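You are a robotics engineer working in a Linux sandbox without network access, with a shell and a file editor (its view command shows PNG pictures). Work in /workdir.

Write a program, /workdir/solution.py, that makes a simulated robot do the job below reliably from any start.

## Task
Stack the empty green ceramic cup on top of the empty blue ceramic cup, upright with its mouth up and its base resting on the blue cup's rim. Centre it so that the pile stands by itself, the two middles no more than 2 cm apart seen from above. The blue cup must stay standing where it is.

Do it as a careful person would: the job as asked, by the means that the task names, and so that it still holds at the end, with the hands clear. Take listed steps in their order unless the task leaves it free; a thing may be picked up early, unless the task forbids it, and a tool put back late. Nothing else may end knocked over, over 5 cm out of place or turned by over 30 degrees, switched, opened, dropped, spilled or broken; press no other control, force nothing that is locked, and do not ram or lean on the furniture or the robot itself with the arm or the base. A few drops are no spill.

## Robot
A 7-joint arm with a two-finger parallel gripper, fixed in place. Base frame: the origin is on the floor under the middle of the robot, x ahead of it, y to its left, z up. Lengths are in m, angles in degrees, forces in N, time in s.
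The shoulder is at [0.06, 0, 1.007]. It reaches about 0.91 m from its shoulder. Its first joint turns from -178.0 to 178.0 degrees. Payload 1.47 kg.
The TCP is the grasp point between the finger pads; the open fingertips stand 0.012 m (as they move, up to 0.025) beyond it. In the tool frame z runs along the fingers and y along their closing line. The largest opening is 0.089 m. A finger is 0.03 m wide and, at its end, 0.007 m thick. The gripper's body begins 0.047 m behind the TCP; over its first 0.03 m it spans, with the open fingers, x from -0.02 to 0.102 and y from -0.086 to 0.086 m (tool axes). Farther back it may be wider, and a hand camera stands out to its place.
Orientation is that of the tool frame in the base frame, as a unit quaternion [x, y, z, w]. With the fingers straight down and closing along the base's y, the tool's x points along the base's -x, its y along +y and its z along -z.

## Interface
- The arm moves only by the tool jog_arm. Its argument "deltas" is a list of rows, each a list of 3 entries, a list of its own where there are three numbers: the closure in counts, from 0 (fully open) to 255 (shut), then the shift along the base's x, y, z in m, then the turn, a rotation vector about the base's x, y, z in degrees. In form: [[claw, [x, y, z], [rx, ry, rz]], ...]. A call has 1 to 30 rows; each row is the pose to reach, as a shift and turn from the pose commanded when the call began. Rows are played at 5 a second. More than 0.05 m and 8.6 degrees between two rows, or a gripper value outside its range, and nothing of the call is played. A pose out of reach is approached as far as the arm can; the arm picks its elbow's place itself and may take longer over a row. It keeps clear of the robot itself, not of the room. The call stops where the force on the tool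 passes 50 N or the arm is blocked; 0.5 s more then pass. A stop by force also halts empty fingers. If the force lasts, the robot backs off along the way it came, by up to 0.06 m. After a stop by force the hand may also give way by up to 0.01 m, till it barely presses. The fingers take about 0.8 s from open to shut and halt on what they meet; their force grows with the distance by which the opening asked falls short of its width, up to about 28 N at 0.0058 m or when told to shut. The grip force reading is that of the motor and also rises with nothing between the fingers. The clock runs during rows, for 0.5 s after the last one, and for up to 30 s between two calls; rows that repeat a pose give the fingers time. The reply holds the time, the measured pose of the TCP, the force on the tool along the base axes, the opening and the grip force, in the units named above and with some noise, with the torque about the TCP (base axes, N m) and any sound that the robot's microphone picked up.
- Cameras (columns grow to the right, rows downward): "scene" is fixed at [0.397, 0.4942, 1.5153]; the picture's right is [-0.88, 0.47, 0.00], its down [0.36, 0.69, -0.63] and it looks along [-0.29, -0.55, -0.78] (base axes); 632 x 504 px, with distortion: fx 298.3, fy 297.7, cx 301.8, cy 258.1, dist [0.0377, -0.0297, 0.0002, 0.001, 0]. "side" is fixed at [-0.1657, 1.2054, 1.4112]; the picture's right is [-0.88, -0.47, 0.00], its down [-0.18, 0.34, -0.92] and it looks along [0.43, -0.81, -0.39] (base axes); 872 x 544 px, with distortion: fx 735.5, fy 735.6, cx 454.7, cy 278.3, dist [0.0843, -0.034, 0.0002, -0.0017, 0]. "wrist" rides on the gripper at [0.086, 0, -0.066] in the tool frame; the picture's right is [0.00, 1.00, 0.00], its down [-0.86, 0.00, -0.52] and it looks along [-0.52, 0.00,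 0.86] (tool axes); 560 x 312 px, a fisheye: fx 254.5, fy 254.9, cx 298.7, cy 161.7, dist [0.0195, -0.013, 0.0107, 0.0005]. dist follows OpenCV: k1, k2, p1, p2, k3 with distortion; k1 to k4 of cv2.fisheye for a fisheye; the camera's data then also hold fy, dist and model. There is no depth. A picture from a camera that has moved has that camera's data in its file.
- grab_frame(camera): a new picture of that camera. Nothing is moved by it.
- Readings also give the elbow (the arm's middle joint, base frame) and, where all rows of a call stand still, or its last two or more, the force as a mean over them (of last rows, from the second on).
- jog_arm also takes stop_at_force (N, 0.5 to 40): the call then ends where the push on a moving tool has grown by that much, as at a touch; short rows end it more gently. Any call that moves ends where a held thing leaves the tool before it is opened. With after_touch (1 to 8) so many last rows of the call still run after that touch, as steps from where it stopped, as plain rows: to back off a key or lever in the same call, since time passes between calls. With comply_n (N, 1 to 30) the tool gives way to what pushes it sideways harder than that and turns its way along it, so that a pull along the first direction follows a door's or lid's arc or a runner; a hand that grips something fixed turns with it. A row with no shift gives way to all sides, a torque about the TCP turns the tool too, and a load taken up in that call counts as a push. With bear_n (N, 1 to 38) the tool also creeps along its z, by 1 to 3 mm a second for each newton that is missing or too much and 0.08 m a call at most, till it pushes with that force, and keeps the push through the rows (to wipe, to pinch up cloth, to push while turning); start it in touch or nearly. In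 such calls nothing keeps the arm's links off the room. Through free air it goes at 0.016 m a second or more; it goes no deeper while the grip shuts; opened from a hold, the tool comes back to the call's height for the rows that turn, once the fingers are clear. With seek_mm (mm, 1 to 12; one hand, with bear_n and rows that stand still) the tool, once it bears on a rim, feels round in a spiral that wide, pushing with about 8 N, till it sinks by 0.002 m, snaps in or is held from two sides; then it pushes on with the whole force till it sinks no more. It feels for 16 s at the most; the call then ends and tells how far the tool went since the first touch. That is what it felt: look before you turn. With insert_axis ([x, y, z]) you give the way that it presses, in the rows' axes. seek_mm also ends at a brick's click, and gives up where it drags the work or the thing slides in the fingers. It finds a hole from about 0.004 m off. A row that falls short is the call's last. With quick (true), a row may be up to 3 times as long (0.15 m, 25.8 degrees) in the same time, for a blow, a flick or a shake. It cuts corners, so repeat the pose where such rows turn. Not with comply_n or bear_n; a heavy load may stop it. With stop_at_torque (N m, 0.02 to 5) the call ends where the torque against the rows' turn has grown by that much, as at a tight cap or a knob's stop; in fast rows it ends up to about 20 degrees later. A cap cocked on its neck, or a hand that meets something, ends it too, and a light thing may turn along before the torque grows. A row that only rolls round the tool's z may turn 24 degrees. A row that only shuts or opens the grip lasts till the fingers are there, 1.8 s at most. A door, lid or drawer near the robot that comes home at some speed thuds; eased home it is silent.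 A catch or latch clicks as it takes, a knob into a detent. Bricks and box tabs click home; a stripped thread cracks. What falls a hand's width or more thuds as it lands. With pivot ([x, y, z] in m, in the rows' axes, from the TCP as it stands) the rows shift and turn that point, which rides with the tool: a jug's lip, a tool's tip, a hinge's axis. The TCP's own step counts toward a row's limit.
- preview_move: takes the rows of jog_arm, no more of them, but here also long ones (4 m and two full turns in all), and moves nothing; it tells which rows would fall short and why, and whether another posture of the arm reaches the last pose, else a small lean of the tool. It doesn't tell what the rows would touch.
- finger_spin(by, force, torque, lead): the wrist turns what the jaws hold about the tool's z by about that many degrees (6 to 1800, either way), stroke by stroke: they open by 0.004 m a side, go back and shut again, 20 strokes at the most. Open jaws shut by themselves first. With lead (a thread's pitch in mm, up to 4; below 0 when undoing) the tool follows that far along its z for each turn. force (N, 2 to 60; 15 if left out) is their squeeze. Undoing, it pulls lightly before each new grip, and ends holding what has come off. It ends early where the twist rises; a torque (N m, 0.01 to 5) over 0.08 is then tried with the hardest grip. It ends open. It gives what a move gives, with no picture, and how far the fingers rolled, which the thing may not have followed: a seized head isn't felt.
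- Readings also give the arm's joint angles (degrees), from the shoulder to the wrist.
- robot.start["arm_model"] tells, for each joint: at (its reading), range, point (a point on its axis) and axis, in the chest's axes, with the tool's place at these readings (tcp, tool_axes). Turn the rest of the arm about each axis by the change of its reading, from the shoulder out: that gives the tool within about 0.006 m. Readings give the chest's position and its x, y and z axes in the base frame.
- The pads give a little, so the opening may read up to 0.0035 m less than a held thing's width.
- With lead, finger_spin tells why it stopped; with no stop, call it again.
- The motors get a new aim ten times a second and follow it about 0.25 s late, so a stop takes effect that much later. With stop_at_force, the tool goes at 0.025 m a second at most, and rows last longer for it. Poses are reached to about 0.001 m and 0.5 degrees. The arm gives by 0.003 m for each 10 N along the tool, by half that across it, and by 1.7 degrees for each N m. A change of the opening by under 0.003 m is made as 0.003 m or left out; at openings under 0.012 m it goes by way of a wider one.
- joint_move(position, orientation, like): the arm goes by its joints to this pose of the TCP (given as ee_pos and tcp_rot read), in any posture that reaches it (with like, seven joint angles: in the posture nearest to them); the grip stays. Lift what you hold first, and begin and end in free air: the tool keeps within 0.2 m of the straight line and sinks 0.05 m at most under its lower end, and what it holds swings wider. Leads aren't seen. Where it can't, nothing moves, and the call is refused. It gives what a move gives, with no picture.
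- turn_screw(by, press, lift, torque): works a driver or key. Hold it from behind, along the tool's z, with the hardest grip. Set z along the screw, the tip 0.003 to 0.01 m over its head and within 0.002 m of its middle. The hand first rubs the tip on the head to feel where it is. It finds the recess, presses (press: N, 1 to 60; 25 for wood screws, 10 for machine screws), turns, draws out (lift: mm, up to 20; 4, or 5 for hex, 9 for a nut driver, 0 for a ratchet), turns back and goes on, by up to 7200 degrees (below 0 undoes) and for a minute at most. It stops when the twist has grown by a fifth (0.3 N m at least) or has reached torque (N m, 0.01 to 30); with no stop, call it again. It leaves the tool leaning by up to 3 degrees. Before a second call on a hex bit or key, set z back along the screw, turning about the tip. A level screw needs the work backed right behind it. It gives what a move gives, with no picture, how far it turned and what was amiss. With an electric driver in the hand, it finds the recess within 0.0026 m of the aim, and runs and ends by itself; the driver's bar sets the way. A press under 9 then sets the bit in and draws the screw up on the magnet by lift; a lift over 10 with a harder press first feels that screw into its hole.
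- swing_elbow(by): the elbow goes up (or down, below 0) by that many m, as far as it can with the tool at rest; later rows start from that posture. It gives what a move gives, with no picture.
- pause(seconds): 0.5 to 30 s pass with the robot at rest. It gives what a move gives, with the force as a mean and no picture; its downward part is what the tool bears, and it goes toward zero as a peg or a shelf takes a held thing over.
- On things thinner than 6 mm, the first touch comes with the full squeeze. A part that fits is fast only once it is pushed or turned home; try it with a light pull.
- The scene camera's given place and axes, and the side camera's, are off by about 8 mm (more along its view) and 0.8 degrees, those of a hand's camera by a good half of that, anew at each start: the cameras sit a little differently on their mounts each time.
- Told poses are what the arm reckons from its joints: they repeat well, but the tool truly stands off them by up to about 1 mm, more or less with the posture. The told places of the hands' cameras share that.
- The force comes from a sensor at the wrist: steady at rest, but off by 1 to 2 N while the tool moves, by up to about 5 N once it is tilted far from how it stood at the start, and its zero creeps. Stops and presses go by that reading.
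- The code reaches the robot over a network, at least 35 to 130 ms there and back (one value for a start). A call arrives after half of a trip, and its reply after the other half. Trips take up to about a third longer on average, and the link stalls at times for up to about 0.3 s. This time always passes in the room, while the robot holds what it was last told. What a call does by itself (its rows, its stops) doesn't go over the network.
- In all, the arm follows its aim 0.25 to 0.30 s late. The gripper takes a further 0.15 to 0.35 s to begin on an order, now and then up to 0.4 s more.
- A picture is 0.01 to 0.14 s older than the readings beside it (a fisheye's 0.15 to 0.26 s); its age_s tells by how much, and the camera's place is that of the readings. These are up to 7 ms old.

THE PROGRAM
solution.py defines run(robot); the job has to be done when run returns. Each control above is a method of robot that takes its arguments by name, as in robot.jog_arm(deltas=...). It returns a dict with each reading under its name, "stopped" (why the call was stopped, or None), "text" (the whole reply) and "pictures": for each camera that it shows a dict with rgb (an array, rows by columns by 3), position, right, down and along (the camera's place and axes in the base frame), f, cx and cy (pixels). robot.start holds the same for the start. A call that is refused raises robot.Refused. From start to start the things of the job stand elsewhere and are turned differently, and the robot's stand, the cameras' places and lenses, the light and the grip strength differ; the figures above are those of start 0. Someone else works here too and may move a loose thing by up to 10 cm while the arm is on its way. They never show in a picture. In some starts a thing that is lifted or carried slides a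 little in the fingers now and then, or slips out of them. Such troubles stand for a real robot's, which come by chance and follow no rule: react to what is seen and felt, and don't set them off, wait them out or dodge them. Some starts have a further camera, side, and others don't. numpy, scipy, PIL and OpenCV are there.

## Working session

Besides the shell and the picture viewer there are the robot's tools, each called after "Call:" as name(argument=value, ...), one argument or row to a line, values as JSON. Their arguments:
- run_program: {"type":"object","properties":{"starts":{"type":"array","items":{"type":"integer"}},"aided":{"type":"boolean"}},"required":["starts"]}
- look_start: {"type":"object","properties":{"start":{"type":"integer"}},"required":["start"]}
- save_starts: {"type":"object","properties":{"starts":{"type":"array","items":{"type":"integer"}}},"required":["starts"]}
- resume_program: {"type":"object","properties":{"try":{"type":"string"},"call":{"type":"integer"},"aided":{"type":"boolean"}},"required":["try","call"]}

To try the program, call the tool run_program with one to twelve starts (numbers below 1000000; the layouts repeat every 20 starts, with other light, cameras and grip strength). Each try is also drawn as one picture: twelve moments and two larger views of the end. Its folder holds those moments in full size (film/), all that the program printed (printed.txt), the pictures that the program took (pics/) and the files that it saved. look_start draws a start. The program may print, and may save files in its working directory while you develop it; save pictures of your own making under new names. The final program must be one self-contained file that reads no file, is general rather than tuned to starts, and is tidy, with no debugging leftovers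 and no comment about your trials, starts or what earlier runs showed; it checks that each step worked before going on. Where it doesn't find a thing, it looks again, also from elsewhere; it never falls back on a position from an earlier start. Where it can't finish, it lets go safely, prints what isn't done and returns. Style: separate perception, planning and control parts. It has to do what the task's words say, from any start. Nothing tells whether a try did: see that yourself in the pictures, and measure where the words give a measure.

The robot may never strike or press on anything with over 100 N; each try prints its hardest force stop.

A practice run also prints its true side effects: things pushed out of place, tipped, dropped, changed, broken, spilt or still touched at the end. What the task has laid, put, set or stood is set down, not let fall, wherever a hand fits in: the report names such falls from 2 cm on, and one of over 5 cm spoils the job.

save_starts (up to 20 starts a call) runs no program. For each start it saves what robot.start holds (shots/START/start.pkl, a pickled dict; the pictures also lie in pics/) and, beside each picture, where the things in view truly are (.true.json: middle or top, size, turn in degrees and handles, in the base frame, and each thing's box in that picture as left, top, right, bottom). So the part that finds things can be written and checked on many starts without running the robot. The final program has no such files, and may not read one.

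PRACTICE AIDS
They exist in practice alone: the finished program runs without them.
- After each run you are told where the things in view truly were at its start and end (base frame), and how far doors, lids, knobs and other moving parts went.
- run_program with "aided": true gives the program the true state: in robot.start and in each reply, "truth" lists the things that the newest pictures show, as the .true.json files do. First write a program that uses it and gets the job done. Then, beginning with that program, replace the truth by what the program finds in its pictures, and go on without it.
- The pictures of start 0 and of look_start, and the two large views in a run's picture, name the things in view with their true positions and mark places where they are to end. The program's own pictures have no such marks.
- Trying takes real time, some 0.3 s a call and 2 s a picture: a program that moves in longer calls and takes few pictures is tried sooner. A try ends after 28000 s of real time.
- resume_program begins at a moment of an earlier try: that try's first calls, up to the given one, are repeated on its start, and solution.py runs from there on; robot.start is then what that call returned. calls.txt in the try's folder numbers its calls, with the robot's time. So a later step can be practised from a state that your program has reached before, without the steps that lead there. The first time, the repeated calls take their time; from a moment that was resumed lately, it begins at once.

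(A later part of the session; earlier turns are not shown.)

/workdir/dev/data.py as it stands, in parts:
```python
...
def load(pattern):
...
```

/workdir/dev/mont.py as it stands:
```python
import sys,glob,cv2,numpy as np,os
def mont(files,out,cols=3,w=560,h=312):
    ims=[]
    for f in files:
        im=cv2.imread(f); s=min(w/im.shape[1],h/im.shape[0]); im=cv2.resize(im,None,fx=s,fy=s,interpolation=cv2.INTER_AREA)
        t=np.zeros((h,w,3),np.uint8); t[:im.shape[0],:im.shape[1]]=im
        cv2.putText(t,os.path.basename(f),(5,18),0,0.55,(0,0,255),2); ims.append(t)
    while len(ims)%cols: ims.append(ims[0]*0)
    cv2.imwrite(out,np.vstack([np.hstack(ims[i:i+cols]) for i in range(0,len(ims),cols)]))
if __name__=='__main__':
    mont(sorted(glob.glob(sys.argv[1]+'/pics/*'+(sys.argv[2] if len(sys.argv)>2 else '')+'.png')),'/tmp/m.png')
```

```bash
cd /workdir && cat > dev/show.py <<'EOF'
import pickle, sys, numpy as np
np.set_printoptions(precision=3, suppress=True, linewidth=200)
log = pickle.load(open(sys.argv[1] + '/log.pkl', 'rb'))
lo, hi = (int(sys.argv[2]), int(sys.argv[3])) if len(sys.argv) > 2 else (0, 9999)
for i, (tag, rep, last) in enumerate(log):
    if not lo <= i <= hi: continue
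    t = {x['name']: x for x in rep.get('truth', [])} if rep.get('truth') else {}
    g = t.get('pencil pot'); b = t.get('paint brush pot')
    pic = rep.get('call') == 'grab_frame'
    print(i, tag, {'grab_frame':'PIC','jog_arm':'','joint_move':'JM'}.get(rep.get('call')), *(() if pic else ('t=%.0f' % last['time'], np.array(last['ee_pos']), 'w=%.4f' % last['gripper_width'], (rep.get('stopped') or '')[:30])), *(('G', g and (g['centre'], g['tilt'])) if pic else ()))
EOF
python3 dev/show.py runs/007_start0; ls runs/007_start0/pics | head -50
```

```text
0 start None t=0 [0.105 0.402 1.123] w=0.0887 
1 survey/look_over JM t=4 [0.39  0.308 1.176] w=0.0887 
2 survey/look_over PIC G ([0.296, 0.412, 0.802], 0)
3 inspect_green  t=7 [0.284 0.376 0.944] w=0.0887 
4 inspect_green/sight_green PIC G ([0.296, 0.412, 0.802], 0)
5 inspect_green  t=11 [0.327 0.382 0.937] w=0.0887 
6 inspect_green/sight_green PIC G ([0.296, 0.412, 0.802], 0)
7 inspect_green  t=15 [0.306 0.422 0.943] w=0.0887 
8 inspect_green/sight_green PIC G ([0.296, 0.412, 0.802], 0)
9 inspect_green  t=17 [0.285 0.376 0.944] w=0.0887 
10 inspect_green/sight_green PIC G ([0.296, 0.412, 0.802], 0)
11 take  t=19 [0.296 0.412 0.945] w=0.0887 
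12 take  t=21 [0.297 0.413 0.889] w=0.0887 
13 take/sight_green PIC G ([0.207, 0.456, 0.802], 0)
14 let_go  t=23 [0.297 0.412 0.944] w=0.0887 
15 survey/look_over  t=25 [0.297 0.412 1.006] w=0.0887 
16 survey/look_over JM t=26 [0.397 0.3   1.176] w=0.0887 
17 survey/look_over PIC G ([0.207, 0.456, 0.802], 0)
18 inspect_green  t=30 [0.193 0.418 0.943] w=0.0887 
19 inspect_green/sight_green PIC G ([0.207, 0.456, 0.802], 0)
20 take  t=32 [0.208 0.456 0.945] w=0.0887 
21 take  t=34 [0.207 0.455 0.89 ] w=0.0887 
22 take/sight_green PIC G ([0.207, 0.456, 0.802], 0)
23 take  t=38 [0.207 0.456 0.821] w=0.0887 
24 take/measure_hold PIC G ([0.207, 0.456, 0.802], 0)
25 take  t=41 [0.207 0.456 0.821] w=0.0541 
26 take/check_hold/measure_hold PIC G ([0.207, 0.456, 0.803], 0)
27 carry/bring  t=42 [0.207 0.455 0.841] w=0.0541 
28 carry/bring/check_hold/measure_hold PIC G ([0.207, 0.455, 0.804], 0)
29 let_go  t=44 [0.207 0.455 0.841] w=0.0541 
30 stand_down  t=45 [0.207 0.455 0.844] w=0.0541 
31 release  t=46 [0.207 0.454 0.845] w=0.0887 
32 release  t=48 [0.206 0.455 0.916] w=0.0887 
33 let_go  t=50 [0.206 0.455 0.946] w=0.0887 
34 survey/look_over  t=52 [0.206 0.455 1.006] w=0.0887 
35 survey/look_over JM t=53 [0.352 0.317 1.175] w=0.0887 
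36 survey/look_over PIC G ([0.207, 0.454, 0.802], 0)
37 inspect_green  t=57 [0.197 0.413 0.946] w=0.0887 
38 inspect_green/sight_green PIC G ([0.207, 0.454, 0.802], 0)
39 take  t=58 [0.207 0.454 0.945] w=0.0887 
40 take  t=60 [0.207 0.454 0.889] w=0.0887 
41 take/sight_green PIC G ([0.207, 0.454, 0.802], 0)
42 take  t=65 [0.208 0.454 0.821] w=0.0887 
43 take/measure_hold PIC G ([0.207, 0.454, 0.802], 0)
44 take  t=67 [0.208 0.454 0.821] w=0.0541 
45 take/check_hold/measure_hold PIC G ([0.207, 0.454, 0.803], 0)
46 carry/bring  t=69 [0.208 0.453 0.841] w=0.0541 
47 carry/bring/check_hold/measure_hold PIC G ([0.208, 0.453, 0.823], 0)
48 carry/bring  t=72 [0.283 0.415 0.841] w=0.0541 
49 carry/bring  t=73 [0.277 0.42  0.841] w=0.0541 
50 carry/bring  t=74 [0.28  0.418 0.84 ] w=0.0541 
51 carry/bring/check_hold/measure_hold PIC G ([0.283, 0.416, 0.823], 0)
52 carry/bring/check_hold/measure_hold PIC G ([0.286, 0.415, 0.823], 0)
53 let_go  t=76 [0.283 0.416 0.841] w=0.0541 
54 stand_down  t=78 [0.207 0.454 0.841] w=0.0541 
55 stand_down  t=80 [0.207 0.454 0.821] w=0.0541 stopped in row 8: the force on
56 release  t=82 [0.207 0.454 0.821] w=0.0887 
57 release  t=84 [0.207 0.454 0.891] w=0.0887 
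58 let_go  t=86 [0.207 0.454 0.946] w=0.0887 
59 survey/look_over  t=88 [0.207 0.454 1.006] w=0.0887 
60 survey/look_over JM t=90 [0.351 0.317 1.177] w=0.0887 
61 survey/look_over PIC G ([0.207, 0.454, 0.802], 0)
62 inspect_green  t=94 [0.193 0.417 0.945] w=0.0887 
63 inspect_green/sight_green PIC G ([0.207, 0.454, 0.802], 0)
64 take  t=96 [0.208 0.455 0.945] w=0.0887 
65 take  t=98 [0.207 0.454 0.891] w=0.0887 
66 take/sight_green PIC G ([0.207, 0.454, 0.802], 0)
67 take  t=102 [0.207 0.454 0.82 ] w=0.0887 
68 take/measure_hold PIC G ([0.207, 0.454, 0.802], 0)
69 take  t=104 [0.207 0.454 0.82 ] w=0.0530 
70 take/check_hold/measure_hold PIC G ([0.207, 0.454, 0.803], 0)
71 carry/bring  t=106 [0.207 0.454 0.841] w=0.0530 
72 carry/bring/check_hold/measure_hold PIC G ([0.208, 0.453, 0.823], 0)
73 carry/bring  t=108 [0.281 0.418 0.84 ] w=0.0530 
74 carry/bring/check_hold/measure_hold PIC G ([0.281, 0.418, 0.822], 0)
75 carry/bring  t=111 [0.355 0.38  0.84 ] w=0.0530 
76 carry/bring/check_hold/measure_hold PIC G ([0.355, 0.38, 0.822], 0)
77 carry/bring  t=114 [0.429 0.344 0.84 ] w=0.0530 
78 carry/bring/check_hold/measure_hold PIC G ([0.429, 0.344, 0.822], 0)
79 carry/bring  t=116 [0.504 0.308 0.84 ] w=0.0530 
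80 carry/bring/check_hold/measure_hold PIC G ([0.504, 0.308, 0.823], 0)
81 raise_beside_blue/bring  t=118 [0.503 0.307 0.924] w=0.0530 
82 raise_beside_blue/bring/check_hold/measure_hold PIC G ([0.503, 0.307, 0.906], 0)
83 seat/bring  t=121 [0.583 0.271 0.923] w=0.0530 
84 seat/bring/check_hold/measure_hold PIC G ([0.583, 0.27, 0.905], 1)
85 seat  t=124 [0.583 0.271 0.905] w=0.0530 stopped in row 7: the force on
86 seat/check_hold/measure_hold PIC G ([0.584, 0.271, 0.888], 0)
87 seat/release  t=125 [0.583 0.27  0.905] w=0.0887 
88 seat/release  t=127 [0.583 0.271 0.975] w=0.0887 
89 inspect_pile  t=129 [0.548 0.253 1.   ] w=0.0887 
90 inspect_pile/sight_green PIC G ([0.583, 0.27, 0.887], 0)
91 withdraw  t=131 [0.46  0.207 1.051] w=0.0887 
000_scene.json
000_scene.png
000_side.json
000_side.png
000_wrist.json
000_wrist.png
002_wrist.json
002_wrist.png
005_wrist.json
005_wrist.png
007_wrist.json
007_wrist.png
010_wrist.json
010_wrist.png
012_wrist.json
012_wrist.png
016_wrist.json
016_wrist.png
021_wrist.json
021_wrist.png
023_wrist.json
023_wrist.png
027_wrist.json
027_wrist.png
030_wrist.json
030_wrist.png
032_wrist.json
032_wrist.png
034_wrist.json
034_wrist.png
044_wrist.json
044_wrist.png
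047_wrist.json
047_wrist.png
050_wrist.json
050_wrist.png
053_wrist.json
053_wrist.png
055_wrist.json
055_wrist.png
057_wrist.json
057_wrist.png
062_wrist.json
062_wrist.png
063_wrist.json
063_wrist.png
075_wrist.json
075_wrist.png
077_wrist.json
077_wrist.png
```

```bash
cd /workdir && python3 - <<'EOF'
import pickle, numpy as np
np.set_printoptions(precision=4, suppress=True, linewidth=200)
log = pickle.load(open('/workdir/runs/007_start0/log.pkl','rb'))
for i in list(range(44,56))+[71,73,75]:
    tag,rep,last=log[i]
    print(i,tag,rep['call']); print('   ',rep['text'].replace('\n',' | ')[:700])
    if rep['call']=='grab_frame':
        p=rep['pictures']['wrist']; print('    cam',p['position'],p['along'],p.get('age_s'))
    else:
        d=rep['args']['deltas']; print('    rows',len(d),np.array(d[-1][1]),np.array(d[-1][2]))
EOF
```

```text
44 take jog_arm
    time: 67.3 | ee_pos: [0.2076, 0.4537, 0.8209] | tcp_rot: [0.78, 0.569, 0.207, -0.156] | contact_force: [-0.2, -0.2, 0.5] | mean force: [-0.2, -0.04, 0.23] | moment: [-0.04, -0.06, -0.08] | gripper_width: 0.0541 | gripper_force: 27.8 | joint angles: [66.1, 8.3, 6.1, 151.0, 2.0, -9.3, -2.4] | elbow: [0.0931, 0.088, 1.289] | joints allow a turn about the tool's z of: [240.0, -240.0] | chest position: [0.0002, 0.0001, 1.0071] | chest axes: [[1.0, 0.0, 0.0], [0.0, 1.0, 0.0], [0.0, 0.0, 1.0]]
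    rows 2 [0. 0. 0.] [0. 0. 0.]
45 take/check_hold/measure_hold grab_frame
    taken
    cam [0.2207 0.4934 0.9209] [-0.0105 -0.0157 -0.9998] 0.192
46 carry/bring jog_arm
    time: 69.0 | ee_pos: [0.208, 0.4533, 0.8414] | tcp_rot: [0.783, 0.566, 0.208, -0.154] | contact_force: [0.2, 0.0, -1.6] | mean force: [-0.32, -0.05, -1.83] | moment: [-0.01, -0.02, -0.05] | gripper_width: 0.0541 | gripper_force: 27.7 | joint angles: [66.5, 4.2, 5.6, 151.1, 1.4, -5.2, -1.2] | elbow: [0.085, 0.0688, 1.295] | joints allow a turn about the tool's z of: [230.0, -230.0] | chest position: [0.0002, 0.0001, 1.0071] | chest axes: [[1.0, 0.0, 0.0], [0.0, 1.0, 0.0], [0.0, 0.0, 1.0]]
    rows 4 [-0.0001 -0.0001  0.02  ] [ 0.1581  0.081  -0.3168]
47 carry/bring/check_hold/measure_hold grab_frame
    taken
    cam [0.2218 0.4929 0.9413] [-0.0114 -0.0154 -0.9998] 0.208
48 carry/bring jog_arm
    time: 71.5 | ee_pos: [0.2834, 0.4153, 0.8408] | tcp_rot: [0.828, 0.497, 0.221, -0.137] | contact_force: [1.7, -1.5, -1.9] | mean force: [-0.42, 0.07, -1.62] | moment: [0.13, 0.09, -0.02] | gripper_width: 0.0541 | gripper_force: 28.3 | joint angles: [53.6, 3.6, 9.0, 152.0, 4.8, -5.6, -4.5] | elbow: [0.0951, 0.0607, 1.296] | joints allow a turn about the tool's z of: [230.0, -230.0] | chest position: [0.0003, -0.0002, 1.0071] | chest axes: [[1.0, 0.0, -0.0001], [0.0, 1.0, 0.0003], [0.0001, -0.0003, 1.0]]
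    rows 8 [ 0.0733 -0.0363 -0.0004] [ 0.1504  0.0608 -9.7579]
49 carry/bring jog_arm
    time: 72.7 | ee_pos: [0.2774, 0.4198, 0.8413] | tcp_rot: [0.826, 0.501, 0.219, -0.138] | contact_force: [-1.7, 0.4, -1.2] | mean force: [-0.01, -0.29, -1.63] | moment: [-0.04, -0.18, -0.15] | gripper_width: 0.0541 | gripper_force: 27.6 | joint angles: [54.8, 3.6, 8.5, 151.8, 4.5, -5.5, -3.9] | elbow: [0.0942, 0.062, 1.2961] | joints allow a turn about the tool's z of: [230.0, -230.0] | chest position: [-0.0, 0.0002, 1.0071] | chest axes: [[1.0, 0.0, 0.0002], [0.0, 1.0, -0.0001], [-0.0002, 0.0001, 1.0]]
    rows 3 [-0.0021  0.0017  0.0002] [-0.0146  0.0409 -0.0048]
50 carry/bring jog_arm
    time: 73.9 | ee_pos: [0.2803, 0.4182, 0.8403] | tcp_rot: [0.828, 0.498, 0.22, -0.137] | contact_force: [-2.2, 1.5, -2.0] | mean force: [-0.02, -0.16, -1.78] | moment: [-0.12, -0.18, -0.17] | gripper_width: 0.0541 | gripper_force: 27.7 | joint angles: [54.5, 3.8, 8.5, 151.9, 4.6, -5.6, -4.0] | elbow: [0.0949, 0.062, 1.2959] | joints allow a turn about the tool's z of: [230.0, -230.0] | chest position: [-0.0, 0.0004, 1.0071] | chest axes: [[1.0, 0.0, 0.0002], [0.0, 1.0, -0.0003], [-0.0002, 0.0003, 1.0]]
    rows 3 [ 0.0039 -0.0028 -0.0003] [ 0.0741 -0.0924 -0.5549]
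51 carry/bring/check_hold/measure_hold grab_frame
    taken
    cam [0.3035 0.4523 0.941 ] [-0.0124 -0.0126 -0.9998] 0.179
52 carry/bring/check_hold/measure_hold grab_frame
    taken
    cam [0.3062 0.4509 0.9413] [-0.0131 -0.0119 -0.9998] 0.202
53 let_go jog_arm
    time: 75.5 | ee_pos: [0.2827, 0.4163, 0.8409] | tcp_rot: [0.829, 0.496, 0.221, -0.136] | contact_force: [-0.3, -0.7, -1.1] | mean force: [-0.34, 0.1, -1.52] | moment: [0.08, -0.01, -0.08] | gripper_width: 0.0541 | gripper_force: 27.8 | joint angles: [55.2, 3.6, 7.3, 152.0, 4.2, -5.6, -3.7] | elbow: [0.0949, 0.062, 1.2959] | joints allow a turn about the tool's z of: [230.0, -230.0] | chest position: [0.0001, 0.0001, 1.0071] | chest axes: [[1.0, 0.0, 0.0001], [0.0, 1.0, 0.0], [-0.0001, 0.0, 1.0]]
    rows 2 [0. 0. 0.] [0. 0. 0.]
54 stand_down jog_arm
    time: 77.9 | ee_pos: [0.207, 0.4536, 0.8411] | tcp_rot: [0.829, 0.495, 0.221, -0.136] | contact_force: [-0.2, -0.2, -1.6] | mean force: [-0.21, -0.15, -1.64] | moment: [0.02, -0.04, -0.07] | gripper_width: 0.0541 | gripper_force: 27.4 | joint angles: [129.1, 7.5, -57.7, 150.4, -13.6, -4.2, 25.4] | elbow: [0.0531, 0.0789, 1.2941] | joints allow a turn about the tool's z of: [220.0, -240.0] | chest position: [0.0002, 0.0001, 1.0071] | chest axes: [[1.0, 0.0, 0.0], [0.0, 1.0, 0.0], [0.0, 0.0, 1.0]]
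    rows 9 [-0.0755  0.0373 -0.    ] [0.0707 0.0568 0.    ]
55 stand_down jog_arm
    time: 80.0 | ee_pos: [0.2068, 0.4542, 0.821] | tcp_rot: [0.829, 0.495, 0.221, -0.136] | contact_force: [-0.2, -0.4, 0.4] | moment: [0.01, -0.09, -0.09] | gripper_width: 0.0541 | gripper_force: 27.8 | joint angles: [115.4, 11.1, -43.6, 150.5, -12.0, -8.3, 24.9] | elbow: [0.053, 0.1001, 1.287] | joints allow a turn about the tool's z of: [230.0, -260.0] | chest position: [0.0002, 0.0001, 1.0071] | chest axes: [[1.0, 0.0, 0.0], [0.0, 1.0, 0.0], [0.0, 0.0, 1.0]] | stopped in row 8: the force on the tool changed by as much as was asked; the commanded pose now lies on the row's line, as far along as the tool got
    rows 8 [-0.     -0.     -0.0281] [0. 0. 0.]
71 carry/bring jog_arm
    time: 106.1 | ee_pos: [0.2073, 0.4536, 0.8405] | tcp_rot: [0.782, 0.567, 0.208, -0.153] | contact_force: [-0.3, 0.1, -2.0] | mean force: [-0.2, -0.25, -1.44] | moment: [-0.01, -0.06, -0.07] | gripper_width: 0.053 | gripper_force: 27.7 | joint angles: [65.8, 4.4, 4.0, 150.8, -10.7, -5.2, 8.6] | elbow: [0.087, 0.0689, 1.2951] | joints allow a turn about the tool's z of: [230.0, -240.0] | chest position: [0.0002, 0.0001, 1.0071] | chest axes: [[1.0, 0.0, 0.0], [0.0, 1.0, 0.0], [0.0, 0.0, 1.0]]
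    rows 4 [0.0004 0.0001 0.02  ] [0.2313 0.0014 0.1251]
73 carry/bring jog_arm
    time: 108.5 | ee_pos: [0.2811, 0.4176, 0.8395] | tcp_rot: [0.827, 0.498, 0.223, -0.137] | contact_force: [-0.3, 0.3, -1.8] | mean force: [-0.04, 0.1, -1.51] | moment: [-0.04, -0.06, -0.09] | gripper_width: 0.053 | gripper_force: 27.9 | joint angles: [56.1, 3.9, 3.9, 152.0, -9.1, -6.3, 7.3] | elbow: [0.0971, 0.062, 1.296] | joints allow a turn about the tool's z of: [230.0, -240.0] | chest position: [0.0002, 0.0001, 1.0071] | chest axes: [[1.0, 0.0, 0.0], [0.0, 1.0, 0.0], [0.0, 0.0, 1.0]]
    rows 8 [ 0.0736 -0.0364 -0.0005] [ 0.1149  0.0638 -9.8693]
75 carry/bring jog_arm
    time: 111.0 | ee_pos: [0.3553, 0.3798, 0.8401] | tcp_rot: [0.867, 0.425, 0.232, -0.116] | contact_force: [-0.6, 0.0, -1.4] | mean force: [-0.35, 0.0, -1.51] | moment: [-0.02, -0.09, -0.1] | gripper_width: 0.053 | gripper_force: 27.7 | joint angles: [45.1, 5.1, 5.5, 150.1, -6.8, -5.3, 5.1] | elbow: [0.1121, 0.059, 1.2939] | joints allow a turn about the tool's z of: [230.0, -240.0] | chest position: [0.0002, 0.0001, 1.0071] | chest axes: [[1.0, 0.0, 0.0], [0.0, 1.0, 0.0], [0.0, 0.0, 1.0]]
    rows 8 [ 0.0744 -0.0371  0.0005] [-0.2255  0.2222 -9.9839]
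```

```bash
cd /workdir && python3 - <<'EOF'
import sys; sys.path.insert(0,'dev')
from mont import mont
mont(['runs/007_start0/pics/%03d_wrist.png'%i for i in (32,34,53,55,57,62,63)]+sorted(__import__('glob').glob('runs/007_start0/pics/*wrist.png'))[-9:-7],'/tmp/m.png')
EOF
```

```text
(no output)
```

View /tmp/m.png

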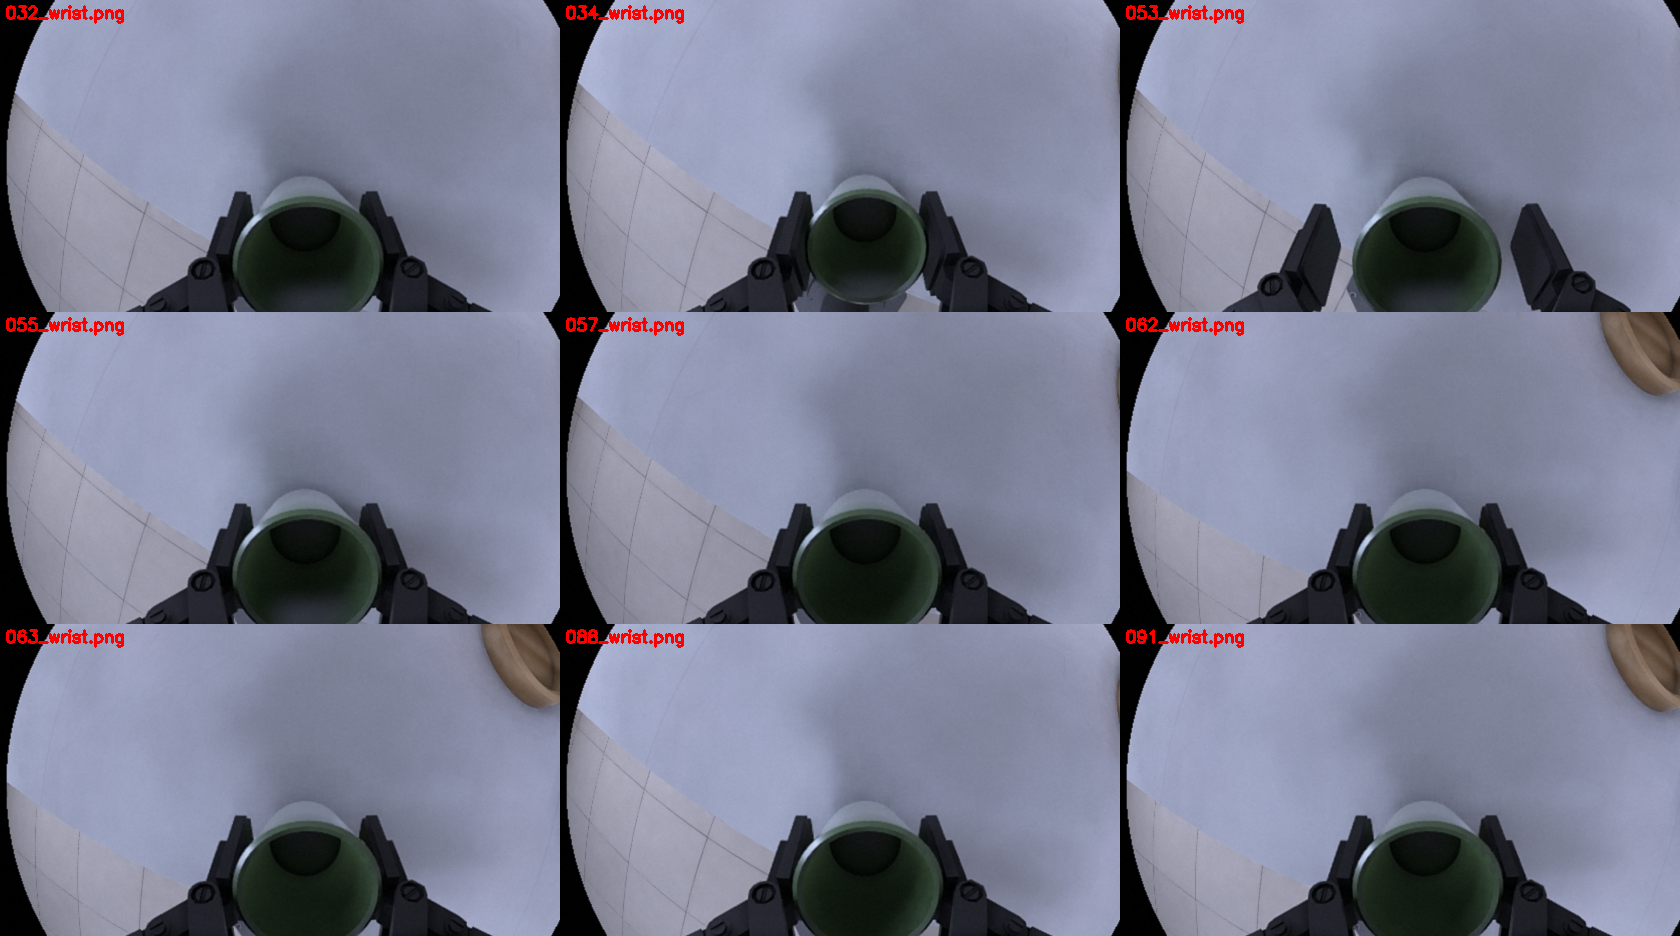

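```bash
cd /workdir && cat > dev/osc.py <<'EOF'
import pickle, glob, sys, numpy as np
np.set_printoptions(precision=1, suppress=True, linewidth=200)
rows=[]
for d in sorted(glob.glob(sys.argv[1])):
    try: log=pickle.load(open(d+'/log.pkl','rb'))
    except Exception: continue
    for i,(tag,rep,last) in enumerate(log):
        if 'mean force' in rep or 'mean_force' in rep:
            mf=np.array(rep.get('mean force',rep.get('mean_force'))); f=np.array(rep['contact_force'])
            j=np.array(rep.get('joint angles',rep.get('joint_angles')))
            rows.append((np.linalg.norm(f-mf),d,i,tag,j))
print(len(rows), list(rep.keys()))
rows.sort(key=lambda r:-r[0])
for r in rows[:25]: print('%.2f'%r[0],*r[1:])
J=np.array([r[4] for r in rows]); e=np.array([r[0] for r in rows])
for name,m in (('|j2|<8',abs(J[:,1])<8),('|j6|<10',abs(J[:,5])<10),('both',(abs(J[:,1])<8)&(abs(J[:,5])<10)),('neither',(abs(J[:,1])>=8)&(abs(J[:,5])>=10))):
    print(name,m.sum(),'median %.2f'%np.median(e[m]),'>1.2:',(e[m]>1.2).sum())
EOF
python3 dev/osc.py 'runs/00*'; python3 - <<'EOF'
import pickle, numpy as np
np.set_printoptions(precision=1, suppress=True, linewidth=200)
for s in (0,6,17,19):
    log = pickle.load(open(f'/workdir/runs/007_start{s}/log.pkl','rb'))
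    print(s)
    for tag,rep,last in log[-45:]:
        if 'ee_pos' in rep: print('  ',tag[:22].ljust(22),np.array(rep.get('joint angles',rep.get('joint_angles'))))
print(log[0][1]['arm_model'])
EOF
```

```text
0
   carry/bring            [ 53.6   3.6   9.  152.    4.8  -5.6  -4.5]
   carry/bring            [ 54.8   3.6   8.5 151.8   4.5  -5.5  -3.9]
   carry/bring            [ 54.5   3.8   8.5 151.9   4.6  -5.6  -4. ]
   let_go                 [ 55.2   3.6   7.3 152.    4.2  -5.6  -3.7]
   stand_down             [129.1   7.5 -57.7 150.4 -13.6  -4.2  25.4]
   stand_down             [115.4  11.1 -43.6 150.5 -12.   -8.3  24.9]
   release                [115.2  11.  -43.5 150.5 -12.   -8.3  24.9]
   release                [132.5  -8.5 -64.8 145.5 -51.6  12.   52.7]
   let_go                 [128.6 -20.7 -56.3 142.6 -51.3  26.6  50. ]
   survey/look_over       [126.7 -27.9 -49.3 137.8 -46.7  38.7  45.5]
   survey/look_over       [ 47.8 -21.2  -0.2 109.2  -0.2  74.1   0.3]
   inspect_green          [ 63.6 -21.1  10.1 154.7  11.3  15.2  -8.4]
   take                   [ 60.2 -12.3  12.6 146.3   7.4  16.   -5.9]
   take                   [ 59.3  -4.7  13.8 149.7   6.4   5.   -4.7]
   take                   [ 73.5   8.5  -3.8 150.8 -11.   -9.4   9.2]
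   take                   [ 73.2   8.5  -3.6 150.8 -11.   -9.4   9.3]
   carry/bring            [ 65.8   4.4   4.  150.8 -10.7  -5.2   8.6]
   carry/bring            [ 56.1   3.9   3.9 152.   -9.1  -6.3   7.3]
   carry/bring            [ 45.1   5.1   5.5 150.1  -6.8  -5.3   5.1]
   carry/bring            [ 37.9   8.4   4.  145.4  -5.1  -3.8   3.8]
   carry/bring            [ 29.1  13.5   4.1 137.8  -9.   -1.3   7.6]
   raise_beside_blue/brin [ 23.4   1.6  11.3 135.7  -0.2  12.7   0.5]
   seat/bring             [ 20.2  10.1   7.  125.3  -3.4  14.4   1.9]
   seat                   [ 20.5  12.2   6.6 125.9  -4.2  11.7   2.6]
   seat/release           [ 20.4  12.    6.7 126.1  -4.1  11.6   2.4]
   seat/release           [ 19.3   5.1   8.1 122.   -1.2  22.6   0.3]
   inspect_pile           [ 19.   -3.7   8.3 127.5   1.1  26.3  -0.8]
   withdraw               [ 20.3 -26.7   6.5 140.    5.3  36.8  -3.9]
6
   start                  [ 101.3  -55.4  -54.4   99.4  -46.3  112.3 -138.6]
   survey/look_over       [43.7  3.3 -5.6 84.3  0.1 74.5  0.1]
   inspect_green          [ 49.6  -8.   14.7 142.8   7.   14.   -5.4]
   inspect_green          [  51.8   10.7   -2.9  113.    37.2   59.5 -105.8]
   inspect_green          [ 73.1  14.1  -9.4 103.8   2.9  59.   -2.2]
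   inspect_green          [ 72.2  -7.9  -8.9 142.7  -4.1  14.3   3. ]
   take                   [ 72.9  -0.6  -8.6 134.6  -0.6  15.7   0.8]
   take                   [ 71.8   6.   -7.  137.4   3.3   6.5  -2.4]
   take                   [ 66.1  16.6  -0.3 138.1   7.8  -4.9  -6.3]
   take                   [ 65.4  16.6   0.3 138.2   7.6  -5.   -6.6]
   carry/bring            [ 67.1  13.3  -1.6 138.1   7.1  -1.3  -6. ]
   carry/bring            [ 63.5  19.7  -4.4 128.2  10.1   2.   -7.8]
   carry/bring            [ 57.6  27.2  -4.5 115.9  10.6   7.   -8.4]
   carry/bring            [ 50.6  28.6  -4.9 113.7  12.1   7.7  -9.7]
   carry/bring            [ 46.4  31.7  -7.9 108.7  16.5  10.1 -12.4]
   carry/bring            [ 39.4  36.2  -8.1 100.7  17.6  13.6 -13.3]
   carry/bring            [ 33.4  42.9  -9.2  89.2  18.2  18.7 -12.3]
   raise_beside_blue/brin [ 35.4  35.5 -12.4  87.3  14.7  28.   -9.1]
   seat/bring             [ 27.9  45.9 -12.8  69.8  15.7  35.7  -8.7]
   seat                   [ 27.7  47.3 -12.2  70.4  15.9  33.6  -9. ]
   seat/release           [ 27.7  47.  -12.2  70.8  15.9  33.4  -9.1]
   seat/release           [ 27.7  43.7 -13.2  65.   14.   42.5  -7.1]
   inspect_pile           [ 30.1  33.2 -14.3  78.1  12.4  39.9  -7.2]
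   withdraw               [ 35.4  10.5 -16.9 102.4   5.   37.6  -3.5]
17
   start                  [  51.3  -28.     0.2  130.7    0.    77.4 -128.7]
   survey/look_over       [ 34.2 -15.5   3.3 104.5   0.7  72.9  -0.6]
   inspect_green          [ 32.9   1.    4.2 133.2   0.9  14.9  -0.9]
   inspect_green          [  21.5   19.     1.5  100.7   34.8   61.7 -101.1]
   inspect_green          [44.6 23.8 -9.4 89.   4.6 64.4 -3.3]
   inspect_green          [ 46.8   0.9  -9.7 133.2   0.1  14.9   0.2]
   take                   [ 40.6   8.   -5.2 121.5  28.   24.9 -44.4]
   take                   [ 38.9  13.7  -1.9 123.3  35.6  17.7 -51.4]
   take                   [ 35.5  22.9   3.9 122.4  50.3   9.7 -66. ]
   take                   [ 35.5  22.8   4.  122.4  50.4   9.8 -66.1]
   carry/bring            [ 37.4  20.    1.2 123.   46.4  12.2 -61.9]
   carry/bring            [  20.1   39.6   10.2   83.9   19.3   74.3 -129.9]
   raise_beside_blue/brin [  19.    34.5   11.3   78.6   19.1   83.8 -125.7]
   seat/bring             [  16.2   16.7   12.3  104.7   21.4   77.4 -131.1]
   seat                   [  16.3   17.9   12.4  106.1   21.5   74.8 -131.9]
   seat/release           [  16.3   17.9   12.4  106.1   21.5   74.8 -131.9]
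   seat/release           [  15.3   14.    12.8   99.7   21.4   84.5 -128.7]
   inspect_pile           [  13.3   18.2   11.7   90.    20.1   90.9 -129.6]
   withdraw               [   9.4   36.2   10.4   54.5   16.6  110.1 -129.8]
19
   start                  [  72.8  -10.8    0.3   99.3    0.1   91.5 -106.9]
   survey/look_over       [ 44.3   0.4 -13.9  88.    0.3  73.7  -0.3]
   inspect_green          [ 41.4  -1.8 -12.9 136.3  -1.8  14.5   1.5]
   inspect_green          [  30.3   18.3  -18.9  105.1   42.5   62.3 -107.6]
   inspect_green          [ 53.9  24.  -31.1  95.2  14.2  61.5  -9.4]
   inspect_green          [ 61.8  -1.9 -33.5 135.9  -4.2  14.8   3.6]
   take                   [ 61.    4.7 -32.6 129.    7.3  17.1  -5.5]
   take                   [ 55.3  11.4 -25.4 131.2  21.1   8.9 -16.5]
   take                   [ 39.1  20.6  -5.9 130.6  35.4  -1.3 -29.7]
   take                   [ 39.3  20.7  -6.1 130.6  35.4  -1.3 -29.6]
   carry/bring            [ 48.2  18.2 -15.8 130.4  34.6   3.  -27.4]
   carry/bring            [ 48.   20.3 -15.1 127.3  33.9   3.9 -27.6]
   raise_beside_blue/brin [ 61.6  10.4 -31.9 126.4  15.5  15.2 -11.4]
   seat/bring             [ 56.5  22.7 -24.7 109.2  21.8  21.2 -15.1]
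   seat                   [ 56.6  24.7 -24.5 109.7  25.1  19.1 -17.6]
   seat/release           [ 56.7  24.5 -24.6 109.9  25.   19.  -17.5]
   seat/release           [ 59.8  18.7 -29.2 106.2  17.6  28.1 -11.6]
   inspect_pile           [ 63.9   9.2 -32.1 114.    9.9  28.3  -7. ]
   withdraw               [ 63.4 -15.8 -28.6 129.2 -13.6  35.    9.7]
{'at': [72.79, -10.82, 0.32, 99.3, 0.09, 91.5, -106.94], 'range': [[-175.0, 175.0], [-116.0, 118.0], [-175.0, 175.0], [-3.0, 181.0], [-175.0, 175.0], [-95.0, 178.0], [-175.0, 175.0]], 'point': [[0.06, 0.0, 0.0], [0.06, 0.0, 0.0], [0.0437, -0.0525, 0.2878], [0.0587, -0.0032, 0.2976], [0.1576, 0.3224, 0.3842], [0.1576, 0.3224, 0.3842], [0.1796, 0.3952, 0.2872]], 'axis': [[0.0, 0.0, 1.0], [-0.9552, 0.2959, 0.0], [-0.0556, -0.1793, 0.9822], [-0.9568, 0.2908, -0.001], [0.2906, 0.9565, 0.0265], [-0.9568, 0.2907, 0.0006], [-0.0005, 0.0005, -1.0]], 'slides': [False, False, False, False, False, False, False], 'tcp': [0.1796, 0.3953, 0.1374], 'tool_axes': [[-1.0, -0.0007, 0.0005], [-0.0007, 1.0, 0.0005], [-0.0005, 0.0005, -1.0]]}Traceback (most recent call last):
  File "/workdir/dev/osc.py", line 7, in <module>
    for i,(tag,rep,last) in enumerate(log):
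          ^^^^^^^^^^^^^^
ValueError: not enough values to unpack (expected 3, got 2)
```

```bash
cd /workdir && sed -i 's/    for i,(tag,rep,last) in enumerate(log):/    for i,(tag,rep,*_) in enumerate(log):/' dev/osc.py && python3 dev/osc.py 'runs/00*'
```

```text
144 ['stopped', 'text', 'time', 'ee_pos', 'tcp_rot', 'contact_force', 'mean force', 'moment', 'gripper_width', 'gripper_force', 'joint angles', 'elbow', "joints allow a turn about the tool's z of", 'chest position', 'chest axes', 'truth', 'pictures', 'call', 'args']
2.75 runs/007_start0 50 carry/bring [ 54.5   3.8   8.5 151.9   4.6  -5.6  -4. ]
2.65 runs/007_start0 48 carry/bring [ 53.6   3.6   9.  152.    4.8  -5.6  -4.5]
1.88 runs/007_start0 49 carry/bring [ 54.8   3.6   8.5 151.8   4.5  -5.5  -3.9]
1.10 runs/006_start17 13 shut [ 42.5  22.2  -3.6 128.1  12.9  -0.1 -10.5]
0.90 runs/007_start0 53 let_go [ 55.2   3.6   7.3 152.    4.2  -5.6  -3.7]
0.67 runs/007_start0 71 carry/bring [ 65.8   4.4   4.  150.8 -10.7  -5.2   8.6]
0.57 runs/007_start0 46 carry/bring [ 66.5   4.2   5.6 151.1   1.4  -5.2  -1.2]
0.54 runs/007_start19 30 inspect_pile [ 63.9   9.2 -32.1 114.    9.9  28.3  -7. ]
0.52 runs/007_start6 42 withdraw [ 35.4  10.5 -16.9 102.4   5.   37.6  -3.5]
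0.47 runs/007_start6 7 inspect_green [ 73.1  14.1  -9.4 103.8   2.9  59.   -2.2]
0.47 runs/005_start3 13 shut [ 24.7  15.2  12.5 138.9  31.3  -4.2 -34. ]
0.46 runs/007_start6 32 raise_beside_blue/bring [ 35.4  35.5 -12.4  87.3  14.7  28.   -9.1]
0.46 runs/006_start16 13 shut [ 53.7  15.5  10.6 139.7  16.6  -5.6 -19.4]
0.46 runs/006_start19 13 shut [ 25.7  12.9   5.7 142.8  24.1  -5.9 -21.3]
0.44 runs/006_start16 23 open [ 33.   13.7 -16.4 125.4  13.7  11.7 -10.8]
0.44 runs/007_start0 73 carry/bring [ 56.1   3.9   3.9 152.   -9.1  -6.3   7.3]
0.42 runs/007_start0 31 release [ 52.    4.   15.3 150.  -23.3  -4.1  18.5]
0.41 runs/007_start19 18 carry/bring [ 48.2  18.2 -15.8 130.4  34.6   3.  -27.4]
0.40 runs/006_start14 23 open [ 37.4  24.2 -13.5 108.4  14.2  18.2 -10. ]
0.40 runs/007_start0 91 withdraw [ 20.3 -26.7   6.5 140.    5.3  36.8  -3.9]
0.38 runs/007_start0 20 take [ 56.9 -12.5  16.1 146.3   9.6  15.7  -7.3]
0.38 runs/007_start0 12 take [ 83.6  -5.1 -25.6 149.8 -13.6   4.9  10.7]
0.38 runs/005_start7 13 shut [ 77.   10.9  -2.8 146.8 -11.7  -7.8   9.4]
0.37 runs/007_start0 83 seat/bring [ 20.2  10.1   7.  125.3  -3.4  14.4   1.9]
0.37 runs/007_start0 57 release [132.5  -8.5 -64.8 145.5 -51.6  12.   52.7]
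|j2|<8 35 median 0.23 >1.2: 3
|j6|<10 62 median 0.27 >1.2: 3
both 23 median 0.23 >1.2: 3
neither 70 median 0.18 >1.2: 0
```

```bash
cd /workdir && python3 - <<'EOF'
import pickle, glob, numpy as np
from scipy.spatial.transform import Rotation as R
np.set_printoptions(precision=2, suppress=True, linewidth=200)
for d in sorted(glob.glob('runs/007*')):
    log=pickle.load(open(d+'/log.pkl','rb')); out=[]
    for tag,rep,last in log:
        p=(rep.get('pictures') or {}).get('wrist')
        if p: out.append(1000*R.from_quat(last['tcp_rot']).inv().apply(np.array(p['position'])-last['ee_pos']))
    out=np.array(out); print(d,out[0],np.linalg.norm(out-out[0],axis=1))
    print(pickle.load(open(d+'/mount.pkl','rb'))*1000)
EOF
python3 - <<'EOF'
import pickle, glob, numpy as np
from scipy.spatial.transform import Rotation as R
np.set_printoptions(precision=2, suppress=True, linewidth=200)
for f in sorted(glob.glob('/workdir/shots/*/start.pkl'))[:40]:
    s=pickle.load(open(f,'rb')); p=s['pictures']['wrist']; r=R.from_quat(s['tcp_rot']).inv()
    print(f.split('/')[-2],1000*r.apply(np.array(p['position'])-s['ee_pos']), r.apply(p['along']), list(s['pictures']), round(p['f']), p['rgb'].shape)
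EOF
```

```text
runs/007_start0 [ 86.5   0.5 -65.7] [0.   0.81 0.6  0.47 0.61 0.69 0.42 0.75 0.69 1.19 0.64 0.99 0.28 0.72 0.9  0.41 0.88 0.88 0.43 3.52 6.49 0.93 0.47 0.8  0.66 0.55 0.41 0.9  0.59 0.67 0.83 0.44 0.8  0.87 0.57]
[-3.02  1.81 -7.13 -1.92 -4.63 -0.04]
runs/007_start17 [ 86.7   -0.05 -65.6 ] [0.   0.64 0.6  0.58 0.49 0.6  0.86 0.75 0.62 0.69 0.2  0.41 0.52 0.56 0.43]
[-1.41  4.4   0.33 -1.54  3.63  0.04]
runs/007_start19 [ 85.4   -0.03 -60.5 ] [0.   1.01 0.81 0.76 0.57 0.73 1.04 0.46 0.93 0.76 0.95 0.96 0.9  0.81 0.57]
[ -1.74   7.14 -15.15  -6.22   4.66   0.2 ]
runs/007_start6 [ 86.2    0.03 -66.  ] [0.   0.7  0.61 0.35 0.34 0.27 0.35 0.63 0.69 0.32 0.27 0.5  0.48 0.4  0.25 0.3  0.43 0.41 0.06 0.35]
[  1.35  -2.67  -5.37 -10.34  -1.91  -0.14]
0 [ 86.5   0.5 -65.7] [-0.52  0.    0.86] ['scene', 'wrist', 'side'] 254 (312, 560, 3)
1 [ 86.6   -0.03 -65.7 ] [-0.52 -0.    0.86] ['scene', 'wrist', 'side'] 254 (312, 560, 3)
10 [ 86.3   0.1 -65.6] [-0.52  0.    0.86] ['scene', 'wrist', 'side'] 254 (312, 560, 3)
11 [ 86.2   -0.13 -65.7 ] [-0.52  0.    0.86] ['scene', 'wrist', 'side'] 254 (312, 560, 3)
12 [ 86.5   0.3 -65.6] [-0.52 -0.    0.86] ['scene', 'wrist', 'side'] 254 (312, 560, 3)
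13 [ 86.2   -0.07 -65.5 ] [-0.52  0.    0.85] ['scene', 'wrist', 'side'] 254 (312, 560, 3)
14 [ 86.37  -0.03 -65.57] [-0.52 -0.    0.86] ['scene', 'wrist', 'side'] 254 (312, 560, 3)
15 [ 86.2   0.  -65.5] [-0.52  0.    0.86] ['scene', 'wrist', 'side'] 254 (312, 560, 3)
16 [ 86.6   -0.24 -65.5 ] [-0.52 -0.    0.86] ['scene', 'wrist', 'side'] 254 (312, 560, 3)
17 [ 86.7   -0.05 -65.6 ] [-0.52 -0.    0.86] ['scene', 'wrist', 'side'] 254 (312, 560, 3)
18 [ 86.6   -0.03 -65.8 ] [-0.52 -0.    0.86] ['scene', 'wrist', 'side'] 254 (312, 560, 3)
19 [ 85.4   -0.03 -60.5 ] [-0.52  0.    0.86] ['scene', 'wrist', 'side'] 254 (312, 560, 3)
2 [ 86.5  -0.2 -65.7] [-0.52  0.    0.86] ['scene', 'wrist', 'side'] 254 (312, 560, 3)
3 [ 86.5   0.1 -65.7] [-0.52  0.    0.86] ['scene', 'wrist', 'side'] 254 (312, 560, 3)
4 [ 86.6   0.2 -65.5] [-0.52 -0.    0.86] ['scene', 'wrist', 'side'] 254 (312, 560, 3)
5 [ 86.5   0.5 -65.7] [-0.52 -0.    0.86] ['scene', 'wrist', 'side'] 254 (312, 560, 3)
6 [ 86.2    0.03 -66.  ] [-0.52  0.    0.86] ['scene', 'wrist', 'side'] 254 (312, 560, 3)
7 [ 86.4    0.15 -65.8 ] [-0.52 -0.    0.86] ['scene', 'wrist', 'side'] 254 (312, 560, 3)
8 [ 85.9   0.  -65.5] [-0.52  0.    0.86] ['scene', 'wrist', 'side'] 254 (312, 560, 3)
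9 [ 86.2   -0.13 -65.7 ] [-0.52  0.    0.86] ['scene', 'wrist', 'side'] 254 (312, 560, 3)
```

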